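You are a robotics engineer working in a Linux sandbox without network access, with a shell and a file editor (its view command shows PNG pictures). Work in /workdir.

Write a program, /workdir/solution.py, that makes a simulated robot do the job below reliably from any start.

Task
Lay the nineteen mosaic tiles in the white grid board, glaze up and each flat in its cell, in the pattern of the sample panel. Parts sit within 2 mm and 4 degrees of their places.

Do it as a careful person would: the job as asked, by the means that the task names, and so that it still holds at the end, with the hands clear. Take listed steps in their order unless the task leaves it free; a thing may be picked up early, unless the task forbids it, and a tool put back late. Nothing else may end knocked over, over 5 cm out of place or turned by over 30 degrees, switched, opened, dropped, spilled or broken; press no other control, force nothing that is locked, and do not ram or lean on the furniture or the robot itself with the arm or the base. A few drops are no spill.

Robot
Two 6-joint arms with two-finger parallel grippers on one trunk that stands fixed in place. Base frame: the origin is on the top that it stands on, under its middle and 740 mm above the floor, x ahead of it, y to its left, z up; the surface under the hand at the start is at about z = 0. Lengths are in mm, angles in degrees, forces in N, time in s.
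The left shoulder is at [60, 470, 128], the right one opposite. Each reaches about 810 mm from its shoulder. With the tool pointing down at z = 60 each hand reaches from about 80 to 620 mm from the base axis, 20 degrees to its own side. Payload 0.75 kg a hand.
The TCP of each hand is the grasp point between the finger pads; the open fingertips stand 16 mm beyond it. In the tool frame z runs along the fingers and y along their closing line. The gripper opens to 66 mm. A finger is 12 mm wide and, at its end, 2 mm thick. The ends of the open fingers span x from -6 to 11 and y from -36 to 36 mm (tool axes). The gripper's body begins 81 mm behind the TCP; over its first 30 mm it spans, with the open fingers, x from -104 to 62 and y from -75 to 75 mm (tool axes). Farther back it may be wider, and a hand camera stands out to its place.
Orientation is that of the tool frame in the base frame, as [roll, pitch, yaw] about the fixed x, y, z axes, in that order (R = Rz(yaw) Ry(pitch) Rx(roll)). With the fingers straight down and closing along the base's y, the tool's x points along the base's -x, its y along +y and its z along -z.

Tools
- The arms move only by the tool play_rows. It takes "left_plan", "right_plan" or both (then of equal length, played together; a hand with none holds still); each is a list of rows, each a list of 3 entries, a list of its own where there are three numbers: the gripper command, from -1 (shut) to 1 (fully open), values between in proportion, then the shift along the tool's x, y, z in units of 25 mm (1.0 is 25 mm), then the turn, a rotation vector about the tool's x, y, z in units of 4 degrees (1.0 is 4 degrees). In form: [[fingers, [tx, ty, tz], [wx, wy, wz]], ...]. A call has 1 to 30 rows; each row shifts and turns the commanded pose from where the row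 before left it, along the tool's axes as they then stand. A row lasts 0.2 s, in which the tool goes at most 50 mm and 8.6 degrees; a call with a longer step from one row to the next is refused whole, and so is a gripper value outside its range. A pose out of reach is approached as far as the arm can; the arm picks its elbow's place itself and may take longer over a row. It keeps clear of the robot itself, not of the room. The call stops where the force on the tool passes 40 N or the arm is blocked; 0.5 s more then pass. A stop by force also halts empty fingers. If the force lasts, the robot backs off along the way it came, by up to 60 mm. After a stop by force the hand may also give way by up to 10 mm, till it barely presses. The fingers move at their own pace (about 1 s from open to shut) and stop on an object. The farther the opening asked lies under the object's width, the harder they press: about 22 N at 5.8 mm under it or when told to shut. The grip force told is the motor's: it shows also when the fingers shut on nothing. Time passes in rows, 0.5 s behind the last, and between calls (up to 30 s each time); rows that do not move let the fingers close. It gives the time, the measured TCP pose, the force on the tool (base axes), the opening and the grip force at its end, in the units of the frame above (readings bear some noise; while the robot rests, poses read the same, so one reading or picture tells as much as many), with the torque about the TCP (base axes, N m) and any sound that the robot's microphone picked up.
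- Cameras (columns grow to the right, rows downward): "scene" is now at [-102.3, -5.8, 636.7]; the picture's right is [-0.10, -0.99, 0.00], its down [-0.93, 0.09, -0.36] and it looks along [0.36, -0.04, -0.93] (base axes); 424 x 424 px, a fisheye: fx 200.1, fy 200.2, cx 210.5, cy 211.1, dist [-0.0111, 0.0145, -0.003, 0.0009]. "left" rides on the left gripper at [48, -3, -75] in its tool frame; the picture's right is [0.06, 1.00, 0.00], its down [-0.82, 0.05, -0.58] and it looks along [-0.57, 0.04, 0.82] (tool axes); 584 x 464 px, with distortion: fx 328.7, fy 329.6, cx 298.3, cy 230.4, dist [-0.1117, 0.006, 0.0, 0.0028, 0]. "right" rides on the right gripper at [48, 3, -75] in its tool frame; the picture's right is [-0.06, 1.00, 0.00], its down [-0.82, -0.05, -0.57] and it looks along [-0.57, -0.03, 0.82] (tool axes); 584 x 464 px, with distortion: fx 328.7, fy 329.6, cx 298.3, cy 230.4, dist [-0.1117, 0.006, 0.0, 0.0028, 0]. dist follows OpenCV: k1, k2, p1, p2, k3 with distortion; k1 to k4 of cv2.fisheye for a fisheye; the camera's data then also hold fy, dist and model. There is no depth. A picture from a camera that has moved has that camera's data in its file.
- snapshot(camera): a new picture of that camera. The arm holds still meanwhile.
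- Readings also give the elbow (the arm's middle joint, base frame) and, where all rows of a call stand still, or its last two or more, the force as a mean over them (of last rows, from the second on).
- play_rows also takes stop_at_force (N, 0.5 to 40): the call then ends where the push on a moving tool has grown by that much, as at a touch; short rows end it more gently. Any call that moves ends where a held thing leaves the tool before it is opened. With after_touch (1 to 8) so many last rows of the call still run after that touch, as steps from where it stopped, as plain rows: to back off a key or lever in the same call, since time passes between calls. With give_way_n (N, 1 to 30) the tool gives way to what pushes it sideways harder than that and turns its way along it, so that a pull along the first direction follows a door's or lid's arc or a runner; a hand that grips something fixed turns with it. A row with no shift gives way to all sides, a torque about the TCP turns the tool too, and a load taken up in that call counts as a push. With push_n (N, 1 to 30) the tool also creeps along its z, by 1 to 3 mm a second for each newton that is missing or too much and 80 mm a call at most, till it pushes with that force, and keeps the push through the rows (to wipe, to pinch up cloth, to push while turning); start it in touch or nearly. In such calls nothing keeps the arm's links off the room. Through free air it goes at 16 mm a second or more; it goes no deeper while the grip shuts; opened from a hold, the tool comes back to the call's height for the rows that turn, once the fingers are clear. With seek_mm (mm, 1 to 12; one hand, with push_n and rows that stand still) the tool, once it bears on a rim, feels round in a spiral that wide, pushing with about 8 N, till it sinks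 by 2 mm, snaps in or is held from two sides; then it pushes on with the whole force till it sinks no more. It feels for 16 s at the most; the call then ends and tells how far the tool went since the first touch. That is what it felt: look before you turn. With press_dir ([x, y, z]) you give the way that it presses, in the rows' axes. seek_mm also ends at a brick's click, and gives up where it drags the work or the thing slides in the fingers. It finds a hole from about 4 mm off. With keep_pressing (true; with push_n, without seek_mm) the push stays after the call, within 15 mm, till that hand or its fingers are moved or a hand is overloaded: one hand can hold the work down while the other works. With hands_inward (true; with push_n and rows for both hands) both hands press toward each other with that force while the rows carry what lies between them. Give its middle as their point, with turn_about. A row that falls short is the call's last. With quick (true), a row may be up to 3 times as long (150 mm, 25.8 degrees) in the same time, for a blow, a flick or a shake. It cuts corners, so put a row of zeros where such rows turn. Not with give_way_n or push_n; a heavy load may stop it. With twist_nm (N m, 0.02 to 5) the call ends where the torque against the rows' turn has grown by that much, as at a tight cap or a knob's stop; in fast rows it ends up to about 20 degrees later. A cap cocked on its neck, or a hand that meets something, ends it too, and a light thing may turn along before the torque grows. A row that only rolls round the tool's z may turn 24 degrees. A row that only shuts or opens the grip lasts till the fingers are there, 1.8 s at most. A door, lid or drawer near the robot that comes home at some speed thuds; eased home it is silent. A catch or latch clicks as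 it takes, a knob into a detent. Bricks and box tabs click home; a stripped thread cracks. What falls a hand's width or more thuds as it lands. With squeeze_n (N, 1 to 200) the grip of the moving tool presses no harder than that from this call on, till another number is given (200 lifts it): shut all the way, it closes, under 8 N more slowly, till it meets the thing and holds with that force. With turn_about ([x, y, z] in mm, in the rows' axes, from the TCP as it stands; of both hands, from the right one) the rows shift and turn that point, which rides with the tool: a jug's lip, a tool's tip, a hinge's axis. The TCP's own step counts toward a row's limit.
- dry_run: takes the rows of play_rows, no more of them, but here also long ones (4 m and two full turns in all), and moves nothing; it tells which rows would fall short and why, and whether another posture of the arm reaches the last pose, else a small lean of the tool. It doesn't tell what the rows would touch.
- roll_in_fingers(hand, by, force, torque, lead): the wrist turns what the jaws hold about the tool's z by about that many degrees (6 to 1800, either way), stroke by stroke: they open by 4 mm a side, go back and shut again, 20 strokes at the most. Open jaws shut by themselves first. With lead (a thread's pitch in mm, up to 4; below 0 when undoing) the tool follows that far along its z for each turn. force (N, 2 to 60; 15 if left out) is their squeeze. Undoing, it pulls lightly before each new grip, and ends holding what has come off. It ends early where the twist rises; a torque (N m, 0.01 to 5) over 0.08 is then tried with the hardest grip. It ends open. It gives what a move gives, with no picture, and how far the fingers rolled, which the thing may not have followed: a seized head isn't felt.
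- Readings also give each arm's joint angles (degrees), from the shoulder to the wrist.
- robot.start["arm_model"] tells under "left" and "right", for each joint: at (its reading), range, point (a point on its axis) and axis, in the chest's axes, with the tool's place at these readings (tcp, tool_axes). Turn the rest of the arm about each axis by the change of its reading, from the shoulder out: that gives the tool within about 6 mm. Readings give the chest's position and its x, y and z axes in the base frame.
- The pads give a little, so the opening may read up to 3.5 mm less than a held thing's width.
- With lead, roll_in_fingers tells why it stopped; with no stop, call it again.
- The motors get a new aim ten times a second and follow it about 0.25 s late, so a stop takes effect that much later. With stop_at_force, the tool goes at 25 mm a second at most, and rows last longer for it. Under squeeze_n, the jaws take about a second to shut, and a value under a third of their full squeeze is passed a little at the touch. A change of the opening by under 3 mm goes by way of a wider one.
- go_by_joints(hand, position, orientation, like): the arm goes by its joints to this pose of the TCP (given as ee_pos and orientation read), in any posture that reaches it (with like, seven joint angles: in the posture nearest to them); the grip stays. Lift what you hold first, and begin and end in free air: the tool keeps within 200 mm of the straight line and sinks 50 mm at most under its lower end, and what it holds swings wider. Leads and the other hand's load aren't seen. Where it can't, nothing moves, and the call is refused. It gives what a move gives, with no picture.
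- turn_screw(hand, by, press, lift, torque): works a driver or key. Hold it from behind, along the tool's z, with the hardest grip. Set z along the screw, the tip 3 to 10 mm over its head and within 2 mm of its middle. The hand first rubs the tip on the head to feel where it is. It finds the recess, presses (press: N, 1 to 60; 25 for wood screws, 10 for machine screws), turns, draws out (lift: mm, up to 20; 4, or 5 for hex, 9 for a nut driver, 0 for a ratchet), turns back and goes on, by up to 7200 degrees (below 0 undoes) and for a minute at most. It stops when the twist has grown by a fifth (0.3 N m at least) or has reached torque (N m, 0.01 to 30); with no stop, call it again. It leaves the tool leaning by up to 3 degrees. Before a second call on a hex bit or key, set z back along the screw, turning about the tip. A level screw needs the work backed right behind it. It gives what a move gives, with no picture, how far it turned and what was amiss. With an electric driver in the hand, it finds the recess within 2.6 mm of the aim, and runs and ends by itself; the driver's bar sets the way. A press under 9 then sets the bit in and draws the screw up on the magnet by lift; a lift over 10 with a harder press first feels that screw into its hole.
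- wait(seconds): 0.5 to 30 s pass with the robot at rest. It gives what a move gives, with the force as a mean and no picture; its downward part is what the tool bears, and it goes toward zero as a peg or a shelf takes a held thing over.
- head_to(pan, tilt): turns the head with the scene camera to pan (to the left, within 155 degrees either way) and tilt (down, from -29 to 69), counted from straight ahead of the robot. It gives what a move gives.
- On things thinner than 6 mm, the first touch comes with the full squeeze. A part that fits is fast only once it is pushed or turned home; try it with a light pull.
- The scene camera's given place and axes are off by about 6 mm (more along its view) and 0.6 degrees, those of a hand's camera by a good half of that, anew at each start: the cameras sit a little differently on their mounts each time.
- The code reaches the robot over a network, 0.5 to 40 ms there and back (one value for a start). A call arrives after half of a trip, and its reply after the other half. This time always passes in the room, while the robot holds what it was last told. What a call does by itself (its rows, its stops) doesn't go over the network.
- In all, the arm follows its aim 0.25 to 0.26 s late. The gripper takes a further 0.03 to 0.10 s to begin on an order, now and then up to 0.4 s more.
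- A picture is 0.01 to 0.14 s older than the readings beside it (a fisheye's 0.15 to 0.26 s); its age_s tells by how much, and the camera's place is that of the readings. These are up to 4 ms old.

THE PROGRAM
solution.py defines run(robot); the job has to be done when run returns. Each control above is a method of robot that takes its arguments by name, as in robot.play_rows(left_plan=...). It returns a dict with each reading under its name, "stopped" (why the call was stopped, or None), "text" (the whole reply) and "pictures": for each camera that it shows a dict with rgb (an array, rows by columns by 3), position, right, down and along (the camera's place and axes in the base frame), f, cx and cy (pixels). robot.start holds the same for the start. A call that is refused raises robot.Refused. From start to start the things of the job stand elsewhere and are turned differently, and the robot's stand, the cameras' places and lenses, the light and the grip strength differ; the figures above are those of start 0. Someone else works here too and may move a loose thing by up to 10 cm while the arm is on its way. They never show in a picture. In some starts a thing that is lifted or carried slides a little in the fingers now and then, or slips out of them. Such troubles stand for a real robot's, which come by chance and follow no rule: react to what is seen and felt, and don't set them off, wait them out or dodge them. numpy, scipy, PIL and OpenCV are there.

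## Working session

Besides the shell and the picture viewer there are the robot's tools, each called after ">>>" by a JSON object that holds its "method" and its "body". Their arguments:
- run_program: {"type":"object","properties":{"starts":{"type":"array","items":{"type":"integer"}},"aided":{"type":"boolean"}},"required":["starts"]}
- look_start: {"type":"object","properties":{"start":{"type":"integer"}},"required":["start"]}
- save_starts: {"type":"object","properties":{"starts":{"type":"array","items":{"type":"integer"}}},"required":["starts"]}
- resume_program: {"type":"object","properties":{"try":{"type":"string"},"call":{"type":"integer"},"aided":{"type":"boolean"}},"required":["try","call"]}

Start 0 reads:
t: 0.0
left_ee_pos: [352.9, 32.5, 212.3]
left_orientation: [179.3, -0.5, 179.9]
left_wrist_force: [0.5, -0.6, 0.8]
left_wrist_torque: [0.06, 0.05, -0.02]
left_gripper_width: 65.8
left_gripper_force: 0.2
left_joint angles: [56.2, 43.2, 0.0, 26.0, 0.0, 111.6, 56.1]
left_elbow: [198.4, 261.4, 306.9]
right_ee_pos: [292.3, -300.0, 304.0]
right_orientation: [-179.7, -0.3, -180.0]
right_wrist_force: [0.1, -0.3, 0.9]
right_wrist_torque: [0.0, 0.04, 0.0]
right_gripper_width: 66.0
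right_gripper_force: 0.1
right_joint angles: [36.2, -11.6, 0.0, 88.2, 0.0, 104.0, 36.2]
right_elbow: [58.2, -472.2, 434.0]
chest position: [0.1, -0.1, 128.0]
chest axes: [[1.0, 0.0, 0.0], [0.0, 1.0, 0.0], [0.0, 0.0, 1.0]]
head pan, tilt: [-5.8, 68.8]
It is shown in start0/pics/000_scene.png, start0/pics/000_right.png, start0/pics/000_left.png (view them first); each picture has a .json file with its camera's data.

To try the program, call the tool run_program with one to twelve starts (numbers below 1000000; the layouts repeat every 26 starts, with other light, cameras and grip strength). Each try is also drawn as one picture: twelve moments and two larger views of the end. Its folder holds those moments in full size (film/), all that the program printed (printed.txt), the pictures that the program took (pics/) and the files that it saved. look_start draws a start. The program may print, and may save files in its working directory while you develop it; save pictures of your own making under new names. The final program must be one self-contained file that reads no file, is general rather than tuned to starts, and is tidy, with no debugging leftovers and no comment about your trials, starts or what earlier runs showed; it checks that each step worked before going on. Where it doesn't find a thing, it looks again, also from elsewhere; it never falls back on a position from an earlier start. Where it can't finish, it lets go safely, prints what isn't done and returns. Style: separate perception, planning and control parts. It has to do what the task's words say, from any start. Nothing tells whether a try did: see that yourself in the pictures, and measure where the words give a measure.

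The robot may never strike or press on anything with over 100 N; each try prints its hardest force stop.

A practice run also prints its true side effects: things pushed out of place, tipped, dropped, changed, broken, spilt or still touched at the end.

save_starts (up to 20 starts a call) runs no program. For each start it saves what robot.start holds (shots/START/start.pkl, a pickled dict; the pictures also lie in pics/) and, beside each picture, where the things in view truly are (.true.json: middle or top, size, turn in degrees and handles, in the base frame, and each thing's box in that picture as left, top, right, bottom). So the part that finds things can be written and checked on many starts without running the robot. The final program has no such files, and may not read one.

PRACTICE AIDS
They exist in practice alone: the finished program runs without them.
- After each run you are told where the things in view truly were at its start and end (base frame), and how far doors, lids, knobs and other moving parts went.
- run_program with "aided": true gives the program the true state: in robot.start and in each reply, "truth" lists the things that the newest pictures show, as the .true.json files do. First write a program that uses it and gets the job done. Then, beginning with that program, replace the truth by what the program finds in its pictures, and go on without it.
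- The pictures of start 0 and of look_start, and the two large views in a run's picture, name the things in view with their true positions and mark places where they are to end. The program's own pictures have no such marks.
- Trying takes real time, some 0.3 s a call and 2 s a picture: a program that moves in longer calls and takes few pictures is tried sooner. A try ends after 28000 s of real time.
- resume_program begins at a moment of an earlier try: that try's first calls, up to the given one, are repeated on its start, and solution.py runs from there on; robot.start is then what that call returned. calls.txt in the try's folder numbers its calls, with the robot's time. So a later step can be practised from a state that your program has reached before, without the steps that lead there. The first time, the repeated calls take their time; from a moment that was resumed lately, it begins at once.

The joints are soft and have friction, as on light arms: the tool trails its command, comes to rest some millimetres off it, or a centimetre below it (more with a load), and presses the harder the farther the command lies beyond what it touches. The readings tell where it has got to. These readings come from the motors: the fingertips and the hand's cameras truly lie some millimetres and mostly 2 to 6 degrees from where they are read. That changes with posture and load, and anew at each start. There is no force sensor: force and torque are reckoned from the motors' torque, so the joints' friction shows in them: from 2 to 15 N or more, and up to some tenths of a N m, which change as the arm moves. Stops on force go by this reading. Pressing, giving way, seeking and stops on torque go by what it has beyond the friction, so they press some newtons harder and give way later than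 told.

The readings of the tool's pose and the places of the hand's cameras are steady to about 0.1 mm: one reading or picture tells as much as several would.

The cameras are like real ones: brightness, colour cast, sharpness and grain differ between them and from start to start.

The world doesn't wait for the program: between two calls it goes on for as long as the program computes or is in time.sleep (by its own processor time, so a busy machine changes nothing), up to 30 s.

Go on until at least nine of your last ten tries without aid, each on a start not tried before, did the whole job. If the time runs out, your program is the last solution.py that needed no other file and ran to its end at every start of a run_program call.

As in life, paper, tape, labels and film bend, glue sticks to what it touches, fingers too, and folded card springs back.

```bash
cd /workdir; ls -laR . | head -50; cat start0/pics/*.json; nproc; free -g; python3 -V
```

```text
.:
total 16
drwxr-xr-x  4 agent agent 4096 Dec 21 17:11 .
drwxr-xr-x 22 root  root  4096 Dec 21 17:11 ..
drwxr-xr-x  2 agent agent 4096 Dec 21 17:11 pics
drwxr-xr-x  3 agent agent 4096 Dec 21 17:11 start0

./pics:
total 8
drwxr-xr-x 2 agent agent 4096 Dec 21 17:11 .
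drwxr-xr-x 4 agent agent 4096 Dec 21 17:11 ..

./start0:
total 12
drwxr-xr-x 3 agent agent 4096 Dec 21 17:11 .
drwxr-xr-x 4 agent agent 4096 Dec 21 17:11 ..
drwxr-xr-x 2 agent agent 4096 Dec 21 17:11 pics

./start0/pics:
total 908
drwxr-xr-x 2 agent agent   4096 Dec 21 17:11 .
drwxr-xr-x 3 agent agent   4096 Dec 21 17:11 ..
-rw-r--r-- 1 agent agent    268 Jan  1  1970 000_left.json
-rw-r--r-- 1 agent agent 330336 Jan  1  1970 000_left.png
-rw-r--r-- 1 agent agent    272 Jan  1  1970 000_right.json
-rw-r--r-- 1 agent agent 320121 Jan  1  1970 000_right.png
-rw-r--r-- 1 agent agent    271 Jan  1  1970 000_scene.json
-rw-r--r-- 1 agent agent 251270 Jan  1  1970 000_scene.png
{"position": [306.1, 28.0, 286.8], "right": [-0.0586, 0.9982, 0.0136], "down": [0.8216, 0.0405, 0.5687], "along": [0.5671, 0.0446, -0.8224], "f": 328.7, "cx": 298.3, "cy": 230.4, "fy": 329.6, "dist": [-0.1117, 0.006, 0.0, 0.0028, 0], "model": "radial", "age_s": 0.046}{"position": [244.7, -296.4, 378.8], "right": [0.0588, 0.9982, -0.0052], "down": [0.8203, -0.0454, 0.5701], "along": [0.5689, -0.0378, -0.8216], "f": 328.7, "cx": 298.3, "cy": 230.4, "fy": 329.6, "dist": [-0.1117, 0.006, 0.0, 0.0028, 0], "model": "radial", "age_s": 0.049}{"position": [-102.3, -5.8, 636.7], "right": [-0.1006, -0.9949, 0.0], "down": [-0.9273, 0.0937, -0.3624], "along": [0.3605, -0.0364, -0.932], "f": 200.1, "cx": 210.5, "cy": 211.1, "fy": 200.2, "dist": [-0.0111, 0.0145, -0.003, 0.0009], "model": "fisheye", "age_s": 0.199}2
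               total        used        free      shared  buff/cache   available
Mem:               3           0           3           0           0           3
Swap:              0           0           0
Python 3.13.15
```

View /workdir/start0/pics/000_scene.png

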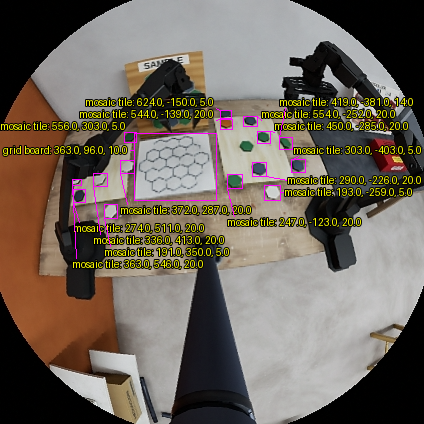

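View /workdir/start0/pics/000_right.png

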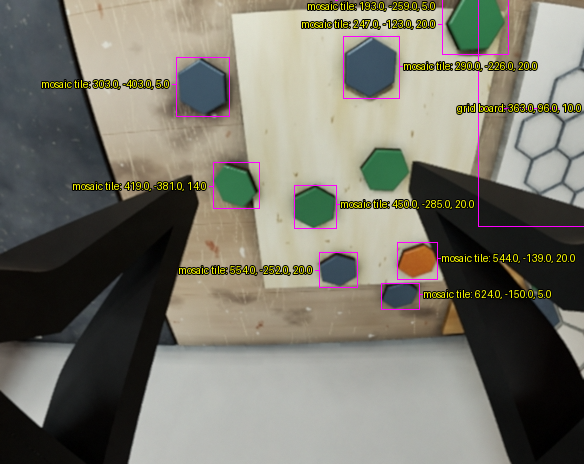

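View /workdir/start0/pics/000_left.png

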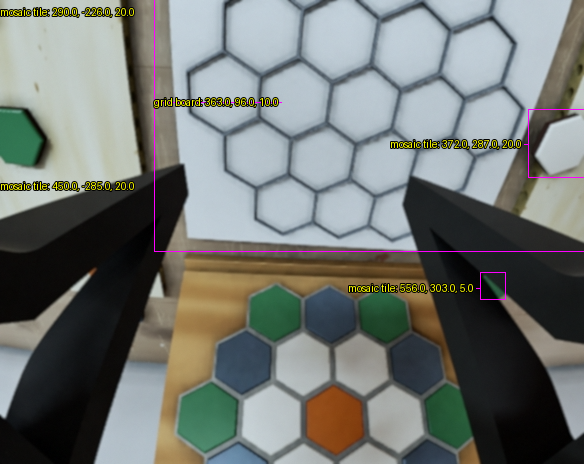

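>>> {"method": "save_starts", "body": {"starts": [0,1,2,3,4,5,6,7,8,9,10,11,12]}}

```text
shots/0: start.pkl, pics/000_scene.true.json, pics/000_right.true.json, pics/000_left.true.json
shots/1: start.pkl, pics/000_scene.true.json, pics/000_right.true.json, pics/000_left.true.json
shots/2: start.pkl, pics/000_scene.true.json, pics/000_right.true.json, pics/000_left.true.json
shots/3: start.pkl, pics/000_scene.true.json, pics/000_right.true.json, pics/000_left.true.json
shots/4: start.pkl, pics/000_scene.true.json, pics/000_right.true.json, pics/000_left.true.json
shots/5: start.pkl, pics/000_scene.true.json, pics/000_right.true.json, pics/000_left.true.json
shots/6: start.pkl, pics/000_scene.true.json, pics/000_right.true.json, pics/000_left.true.json
shots/7: start.pkl, pics/000_scene.true.json, pics/000_right.true.json, pics/000_left.true.json
shots/8: start.pkl, pics/000_scene.true.json, pics/000_right.true.json, pics/000_left.true.json
shots/9: start.pkl, pics/000_scene.true.json, pics/000_right.true.json, pics/000_left.true.json
shots/10: start.pkl, pics/000_scene.true.json, pics/000_right.true.json, pics/000_left.true.json
shots/11: start.pkl, pics/000_scene.true.json, pics/000_right.true.json, pics/000_left.true.json
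shots/12: start.pkl, pics/000_scene.true.json, pics/000_right.true.json, pics/000_left.true.json
```

>>> {"method": "look_start", "body": {"start": 1}}

```text
t: 0.0
left_ee_pos: [397.2, 606.9, 201.4]
left_orientation: [-179.2, -2.0, -179.9]
left_wrist_force: [0.3, 0.1, 0.9]
left_wrist_torque: [-0.04, -0.01, -0.01]
left_gripper_width: 65.9
left_gripper_force: 0.1
left_joint angles: [-22.1, 2.5, 0.0, 92.2, 0.0, 87.6, -21.9]
left_elbow: [127.9, 497.5, 425.7]
right_ee_pos: [305.6, -286.1, 329.8]
right_orientation: [-179.6, -0.4, -179.9]
right_wrist_force: [-0.4, 0.9, -0.4]
right_wrist_torque: [-0.01, 0.02, 0.0]
right_gripper_width: 65.9
right_gripper_force: 0.1
right_joint angles: [36.9, -6.6, 0.0, 77.8, -0.1, 109.4, 36.7]
right_elbow: [79.6, -454.2, 434.2]
chest position: [-0.1, 0.1, 127.9]
chest axes: [[1.0, 0.0, 0.0], [0.0, 1.0, 0.0], [0.0, 0.0, 1.0]]
head pan, tilt: [-4.1, 52.2]
pictures: runs/002_start1/pics/000_scene.png, runs/002_start1/pics/000_right.png, runs/002_start1/pics/000_left.png
```

>>> {"method": "save_starts", "body": {"starts": [13,14,15,16,17,18,19,20,21,22,23,24,25]}}

```text
shots/13: start.pkl, pics/000_scene.true.json, pics/000_right.true.json, pics/000_left.true.json
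shots/14: start.pkl, pics/000_scene.true.json, pics/000_right.true.json, pics/000_left.true.json
shots/15: start.pkl, pics/000_scene.true.json, pics/000_right.true.json, pics/000_left.true.json
shots/16: start.pkl, pics/000_scene.true.json, pics/000_right.true.json, pics/000_left.true.json
shots/17: start.pkl, pics/000_scene.true.json, pics/000_right.true.json, pics/000_left.true.json
shots/18: start.pkl, pics/000_scene.true.json, pics/000_right.true.json, pics/000_left.true.json
shots/19: start.pkl, pics/000_scene.true.json, pics/000_right.true.json, pics/000_left.true.json
shots/20: start.pkl, pics/000_scene.true.json, pics/000_right.true.json, pics/000_left.true.json
shots/21: start.pkl, pics/000_scene.true.json, pics/000_right.true.json, pics/000_left.true.json
shots/22: start.pkl, pics/000_scene.true.json, pics/000_right.true.json, pics/000_left.true.json
shots/23: start.pkl, pics/000_scene.true.json, pics/000_right.true.json, pics/000_left.true.json
shots/24: start.pkl, pics/000_scene.true.json, pics/000_right.true.json, pics/000_left.true.json
shots/25: start.pkl, pics/000_scene.true.json, pics/000_right.true.json, pics/000_left.true.json
```

```bash
cd /workdir; ls -R shots/0; cat shots/0/pics/000_scene.true.json; echo; cat shots/0/pics/000_left.true.json; echo; python3 -c "
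import pickle
s=pickle.load(open('shots/0/start.pkl','rb'))
for k,v in s.items():
    if k=='pictures':
        for c,p in v.items(): print(c,{a:(b if a!='rgb' else b.shape) for a,b in p.items()})
    else: print(k,repr(v))
"; pip list 2>/dev/null
```

```text
shots/0:
pics
start.pkl

shots/0/pics:
000_left.json
000_left.png
000_left.true.json
000_right.json
000_right.png
000_right.true.json
000_scene.json
000_scene.png
000_scene.true.json
{"time_s": 0.0, "things": [{"name": "grid board", "centre": [363.0, 96.0, 10.0], "size": [300.0, 280.0, 21.0], "yaw": -90.0, "tilt": 0, "foot_top_z": [0.0, 21.0], "box": [134, 133, 216, 200]}, {"name": "mosaic tile", "centre": [450.0, -285.0, 20.0], "size": [51.0, 59.0, 10.0], "yaw": 26.0, "tilt": 0, "foot_top_z": [15.0, 26.0], "box": [257, 131, 270, 143]}, {"name": "mosaic tile", "centre": [274.0, 511.0, 20.0], "size": [51.0, 59.0, 10.0], "yaw": -168.0, "tilt": 0, "foot_top_z": [15.0, 26.0], "box": [73, 189, 85, 202]}, {"name": "mosaic tile", "centre": [556.0, 303.0, 5.0], "size": [51.0, 59.0, 10.0], "yaw": -69.0, "tilt": 0, "foot_top_z": [0.0, 11.0], "box": [124, 132, 136, 142]}, {"name": "mosaic tile", "centre": [554.0, -252.0, 20.0], "size": [51.0, 59.0, 10.0], "yaw": -143.0, "tilt": 0, "foot_top_z": [15.0, 26.0], "box": [243, 116, 257, 126]}, {"name": "mosaic tile", "centre": [336.0, 413.0, 20.0], "size": [51.0, 59.0, 10.0], "yaw": 125.0, "tilt": 0, "foot_top_z": [15.0, 26.0], "box": [93, 173, 107, 186]}, {"name": "mosaic tile", "centre": [372.0, 287.0, 20.0], "size": [51.0, 59.0, 10.0], "yaw": -94.0, "tilt": 0, "foot_top_z": [15.0, 26.0], "box": [120, 160, 134, 173]}, {"name": "mosaic tile", "centre": [290.0, -226.0, 20.0], "size": [51.0, 59.0, 10.0], "yaw": -149.0, "tilt": 0, "foot_top_z": [15.0, 26.0], "box": [252, 162, 266, 176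]}, {"name": "mosaic tile", "centre": [419.0, -381.0, 14.0], "size": [51.0, 59.0, 10.0], "yaw": -134.0, "tilt": 18, "foot_top_z": [-3.0, 31.0], "box": [279, 137, 292, 149]}, {"name": "mosaic tile", "centre": [544.0, -139.0, 20.0], "size": [51.0, 59.0, 10.0], "yaw": -98.0, "tilt": 0, "foot_top_z": [15.0, 26.0], "box": [220, 119, 232, 129]}, {"name": "mosaic tile", "centre": [191.0, 350.0, 5.0], "size": [51.0, 59.0, 10.0], "yaw": -136.0, "tilt": 0, "foot_top_z": [0.0, 11.0], "box": [104, 204, 117, 218]}, {"name": "mosaic tile", "centre": [247.0, -123.0, 20.0], "size": [51.0, 59.0, 10.0], "yaw": -176.0, "tilt": 0, "foot_top_z": [15.0, 26.0], "box": [227, 174, 242, 188]}, {"name": "mosaic tile", "centre": [624.0, -150.0, 5.0], "size": [51.0, 59.0, 10.0], "yaw": -161.0, "tilt": 0, "foot_top_z": [0.0, 11.0], "box": [220, 110, 231, 118]}, {"name": "mosaic tile", "centre": [193.0, -259.0, 5.0], "size": [51.0, 59.0, 10.0], "yaw": -139.0, "tilt": 0, "foot_top_z": [0.0, 11.0], "box": [264, 185, 280, 200]}, {"name": "mosaic tile", "centre": [363.0, 546.0, 20.0], "size": [51.0, 59.0, 10.0], "yaw": 60.0, "tilt": 0, "foot_top_z": [15.0, 26.0], "box": [72, 179, 81, 185]}, {"name": "mosaic tile", "centre": [303.0, -403.0, 5.0], "size": [51.0, 59.0, 10.0], "yaw": -36.0, "tilt": 0, "foot_top_z": [0.0, 11.0], "box": [291, 159, 305, 172]}]}
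{"time_s": 0.0, "things": [{"name": "grid board", "centre": [363.0, 96.0, 10.0], "size": [300.0, 280.0, 21.0], "yaw": -90.0, "tilt": 0, "foot_top_z": [0.0, 21.0], "box": [154, -45, 605, 251]}, {"name": "mosaic tile", "centre": [450.0, -285.0, 20.0], "size": [51.0, 59.0, 10.0], "yaw": 26.0, "tilt": 0, "foot_top_z": [15.0, 26.0], "box": [-33, 159, -10, 209]}, {"name": "mosaic tile", "centre": [274.0, 511.0, 20.0], "size": [51.0, 59.0, 10.0], "yaw": -168.0, "tilt": 0, "foot_top_z": [15.0, 26.0]}, {"name": "mosaic tile", "centre": [556.0, 303.0, 5.0], "size": [51.0, 59.0, 10.0], "yaw": -69.0, "tilt": 0, "foot_top_z": [0.0, 11.0], "box": [480, 272, 505, 299]}, {"name": "mosaic tile", "centre": [554.0, -252.0, 20.0], "size": [51.0, 59.0, 10.0], "yaw": -143.0, "tilt": 0, "foot_top_z": [15.0, 26.0]}, {"name": "mosaic tile", "centre": [336.0, 413.0, 20.0], "size": [51.0, 59.0, 10.0], "yaw": 125.0, "tilt": 0, "foot_top_z": [15.0, 26.0]}, {"name": "mosaic tile", "centre": [372.0, 287.0, 20.0], "size": [51.0, 59.0, 10.0], "yaw": -94.0, "tilt": 0, "foot_top_z": [15.0, 26.0], "box": [528, 109, 596, 177]}, {"name": "mosaic tile", "centre": [290.0, -226.0, 20.0], "size": [51.0, 59.0, 10.0], "yaw": -149.0, "tilt": 0, "foot_top_z": [15.0, 26.0], "box": [-10, 4, -1, 23]}, {"name": "mosaic tile", "centre": [419.0, -381.0, 14.0], "size": [51.0, 59.0, 10.0], "yaw": -134.0, "tilt": 18, "foot_top_z": [-3.0, 31.0]}, {"name": "mosaic tile", "centre": [544.0, -139.0, 20.0], "size": [51.0, 59.0, 10.0], "yaw": -98.0, "tilt": 0, "foot_top_z": [15.0, 26.0]}, {"name": "mosaic tile", "centre": [191.0, 350.0, 5.0], "size": [51.0, 59.0, 10.0], "yaw": -136.0, "tilt": 0, "foot_top_z": [0.0, 11.0]}, {"name": "mosaic tile", "centre": [247.0, -123.0, 20.0], "size": [51.0, 59.0, 10.0], "yaw": -176.0, "tilt": 0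, "foot_top_z": [15.0, 26.0]}, {"name": "mosaic tile", "centre": [624.0, -150.0, 5.0], "size": [51.0, 59.0, 10.0], "yaw": -161.0, "tilt": 0, "foot_top_z": [0.0, 11.0]}, {"name": "mosaic tile", "centre": [193.0, -259.0, 5.0], "size": [51.0, 59.0, 10.0], "yaw": -139.0, "tilt": 0, "foot_top_z": [0.0, 11.0]}, {"name": "mosaic tile", "centre": [363.0, 546.0, 20.0], "size": [51.0, 59.0, 10.0], "yaw": 60.0, "tilt": 0, "foot_top_z": [15.0, 26.0]}, {"name": "mosaic tile", "centre": [303.0, -403.0, 5.0], "size": [51.0, 59.0, 10.0], "yaw": -36.0, "tilt": 0, "foot_top_z": [0.0, 11.0]}]}
stopped None
text 't: 0.0\nleft_ee_pos: [352.9, 32.5, 212.3]\nleft_orientation: [179.3, -0.5, 179.9]\nleft_wrist_force: [0.5, -0.6, 0.8]\nleft_wrist_torque: [0.06, 0.05, -0.02]\nleft_gripper_width: 65.8\nleft_gripper_force: 0.2\nleft_joint angles: [56.2, 43.2, 0.0, 26.0, 0.0, 111.6, 56.1]\nleft_elbow: [198.4, 261.4, 306.9]\nright_ee_pos: [292.3, -300.0, 304.0]\nright_orientation: [-179.7, -0.3, -180.0]\nright_wrist_force: [0.1, -0.3, 0.9]\nright_wrist_torque: [0.0, 0.04, 0.0]\nright_gripper_width: 66.0\nright_gripper_force: 0.1\nright_joint angles: [36.2, -11.6, 0.0, 88.2, 0.0, 104.0, 36.2]\nright_elbow: [58.2, -472.2, 434.0]\nchest position: [0.1, -0.1, 128.0]\nchest axes: [[1.0, 0.0, 0.0], [0.0, 1.0, 0.0], [0.0, 0.0, 1.0]]\nhead pan, tilt: [-5.8, 68.8]'
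t 0.0
left_ee_pos [352.9, 32.5, 212.3]
left_orientation [179.3, -0.5, 179.9]
left_wrist_force [0.5, -0.6, 0.8]
left_wrist_torque [0.06, 0.05, -0.02]
left_gripper_width 65.8
left_gripper_force 0.2
left_joint angles [56.2, 43.2, 0.0, 26.0, 0.0, 111.6, 56.1]
left_elbow [198.4, 261.4, 306.9]
right_ee_pos [292.3, -300.0, 304.0]
right_orientation [-179.7, -0.3, -180.0]
right_wrist_force [0.1, -0.3, 0.9]
right_wrist_torque [0.0, 0.04, 0.0]
right_gripper_width 66.0
right_gripper_force 0.1
right_joint angles [36.2, -11.6, 0.0, 88.2, 0.0, 104.0, 36.2]
right_elbow [58.2, -472.2, 434.0]
chest position [0.1, -0.1, 128.0]
chest axes [[1.0, 0.0, 0.0], [0.0, 1.0, 0.0], [0.0, 0.0, 1.0]]
head pan, tilt [-5.8, 68.8]
scene {'position': array([-102.3,   -5.8,  636.7]), 'right': array([-0.1006, -0.9949,  0.    ]), 'down': array([-0.9273,  0.0937, -0.3624]), 'along': array([ 0.3605, -0.0364, -0.932 ]), 'f': 200.1, 'cx': 210.5, 'cy': 211.1, 'fy': 200.2, 'dist': array([-0.0111,  0.0145, -0.003 ,  0.0009]), 'model': 'fisheye', 'age_s': 0.199, 'rgb': (424, 424, 3)}
right {'position': array([ 244.7, -296.4,  378.8]), 'right': array([ 0.0588,  0.9982, -0.0052]), 'down': array([ 0.8203, -0.0454,  0.5701]), 'along': array([ 0.5689, -0.0378, -0.8216]), 'f': 328.7, 'cx': 298.3, 'cy': 230.4, 'fy': 329.6, 'dist': array([-0.1117,  0.006 ,  0.    ,  0.0028,  0.    ]), 'model': 'radial', 'age_s': 0.049, 'rgb': (464, 584, 3)}
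left {'position': array([306.1,  28. , 286.8]), 'right': array([-0.0586,  0.9982,  0.0136]), 'down': array([0.8216, 0.0405, 0.5687]), 'along': array([ 0.5671,  0.0446, -0.8224]), 'f': 328.7, 'cx': 298.3, 'cy': 230.4, 'fy': 329.6, 'dist': array([-0.1117,  0.006 ,  0.    ,  0.0028,  0.    ]), 'model': 'radial', 'age_s': 0.046, 'rgb': (464, 584, 3)}
arm_model {'left': {'at': [56.18, 43.24, 0.0, 26.03, 0.02, 111.6, 56.09], 'range': [[-175.0, 175.0], [-104.0, 70.0], [0.0, 0.0], [2.0, 178.0], [-175.0, 175.0], [-105.0, 126.0], [-175.0, 175.0]], 'point': [[60.0, 470.0, -48.0], [60.0, 470.0, 0.0], [60.0, 470.0, 0.0], [198.5, 263.2, 177.8], [302.6, 107.8, 248.6], [354.7, 30.1, 284.0], [353.8, 31.4, 179.3]], 'axis': [[0.0, 0.0, -1.0], [0.8308, 0.5566, 0.0], [0.0, 0.0, 0.0], [0.8308, 0.5566, 0.0], [-0.5205, 0.777, -0.354], [0.8309, 0.5564, -0.0004], [0.0087, -0.0124, 0.9999]], 'slides': [False, False, False, False, False, False, False], 'tcp': [353.0, 32.6, 84.3], 'tool_axes': [[-1.0, 0.0009, 0.0079], [0.001, 0.9999, 0.0124], [-0.0079, 0.0124, -0.9999]]}, 'right': {'at': [36.24, -11.65, 0.0, 88.18, -0.04, 103.96, 36.15], 'range': [[-175.0, 175.0], [-104.0, 70.0], [0.0, 0.0], [2.0, 178.0], [-175.0, 175.0], [-105.0, 126.0], [-175.0, 175.0]], 'point': [[60.0, -470.0, -48.0], [60.0, -470.0, 0.0], [60.0, -470.0, 0.0], [58.2, -471.3, 305.9], [215.1, -356.3, 352.5], [293.5, -298.9, 375.8], [292.8, -299.4, 271.0]], 'axis': [[0.0, 0.0, 1.0], [-0.5912, 0.8066, 0.0], [0.0, 0.0, 0.0], [-0.5912, 0.8066, 0.0], [0.7844, 0.5749, 0.2329], [-0.591, 0.8067, -0.0007], [-0.0065, -0.0056, -1.0]], 'slides': [False, False, False, False, False, False, False], 'tcp': [292.3, -300.0, 176.0], 'tool_axes': [[-1.0, -0.0005, 0.0057], [-0.0006, 1.0, -0.0056], [-0.0057, -0.0056, -1.0]]}}
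```

```bash
cd /workdir; mkdir -p v; python3 -c "
import cv2,numpy as np,pickle
print(cv2.__version__, np.__version__)
import scipy; print(scipy.__version__)
for g in range(0,26,6):
    ims=[]
    for s in range(g,g+6):
        s=min(s,25)
        im=cv2.imread(f'shots/{s}/pics/000_scene.png')
        im=cv2.resize(im[40:300,20:404],None,fx=2,fy=2,interpolation=cv2.INTER_CUBIC)
        cv2.putText(im,str(s),(10,30),0,1,(0,255,255),2)
        ims.append(im)
    cv2.imwrite(f'v/scenes{g}.png',np.vstack([np.hstack(ims[i:i+2]) for i in (0,2,4)]))
"; which gcc g++ cc; python3 -c "import numba" ; python3 -c "import matplotlib"; python3 -c "import torch"; python3 -c "import sklearn"
```

```text
4.12.0 2.3.5
1.16.1which: no gcc in (/usr/local/sbin:/usr/local/bin:/usr/sbin:/usr/bin:/sbin:/bin)
which: no g++ in (/usr/local/sbin:/usr/local/bin:/usr/sbin:/usr/bin:/sbin:/bin)
which: no cc in (/usr/local/sbin:/usr/local/bin:/usr/sbin:/usr/bin:/sbin:/bin)
Traceback (most recent call last):
  File "<string>", line 1, in <module>
    import numba
ModuleNotFoundError: No module named 'numba'
Traceback (most recent call last):
  File "<string>", line 1, in <module>
    import matplotlib
ModuleNotFoundError: No module named 'matplotlib'
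Traceback (most recent call last):
  File "<string>", line 1, in <module>
    import torch
ModuleNotFoundError: No module named 'torch'
Traceback (most recent call last):
  File "<string>", line 1, in <module>
    import sklearn
ModuleNotFoundError: No module named 'sklearn'
```

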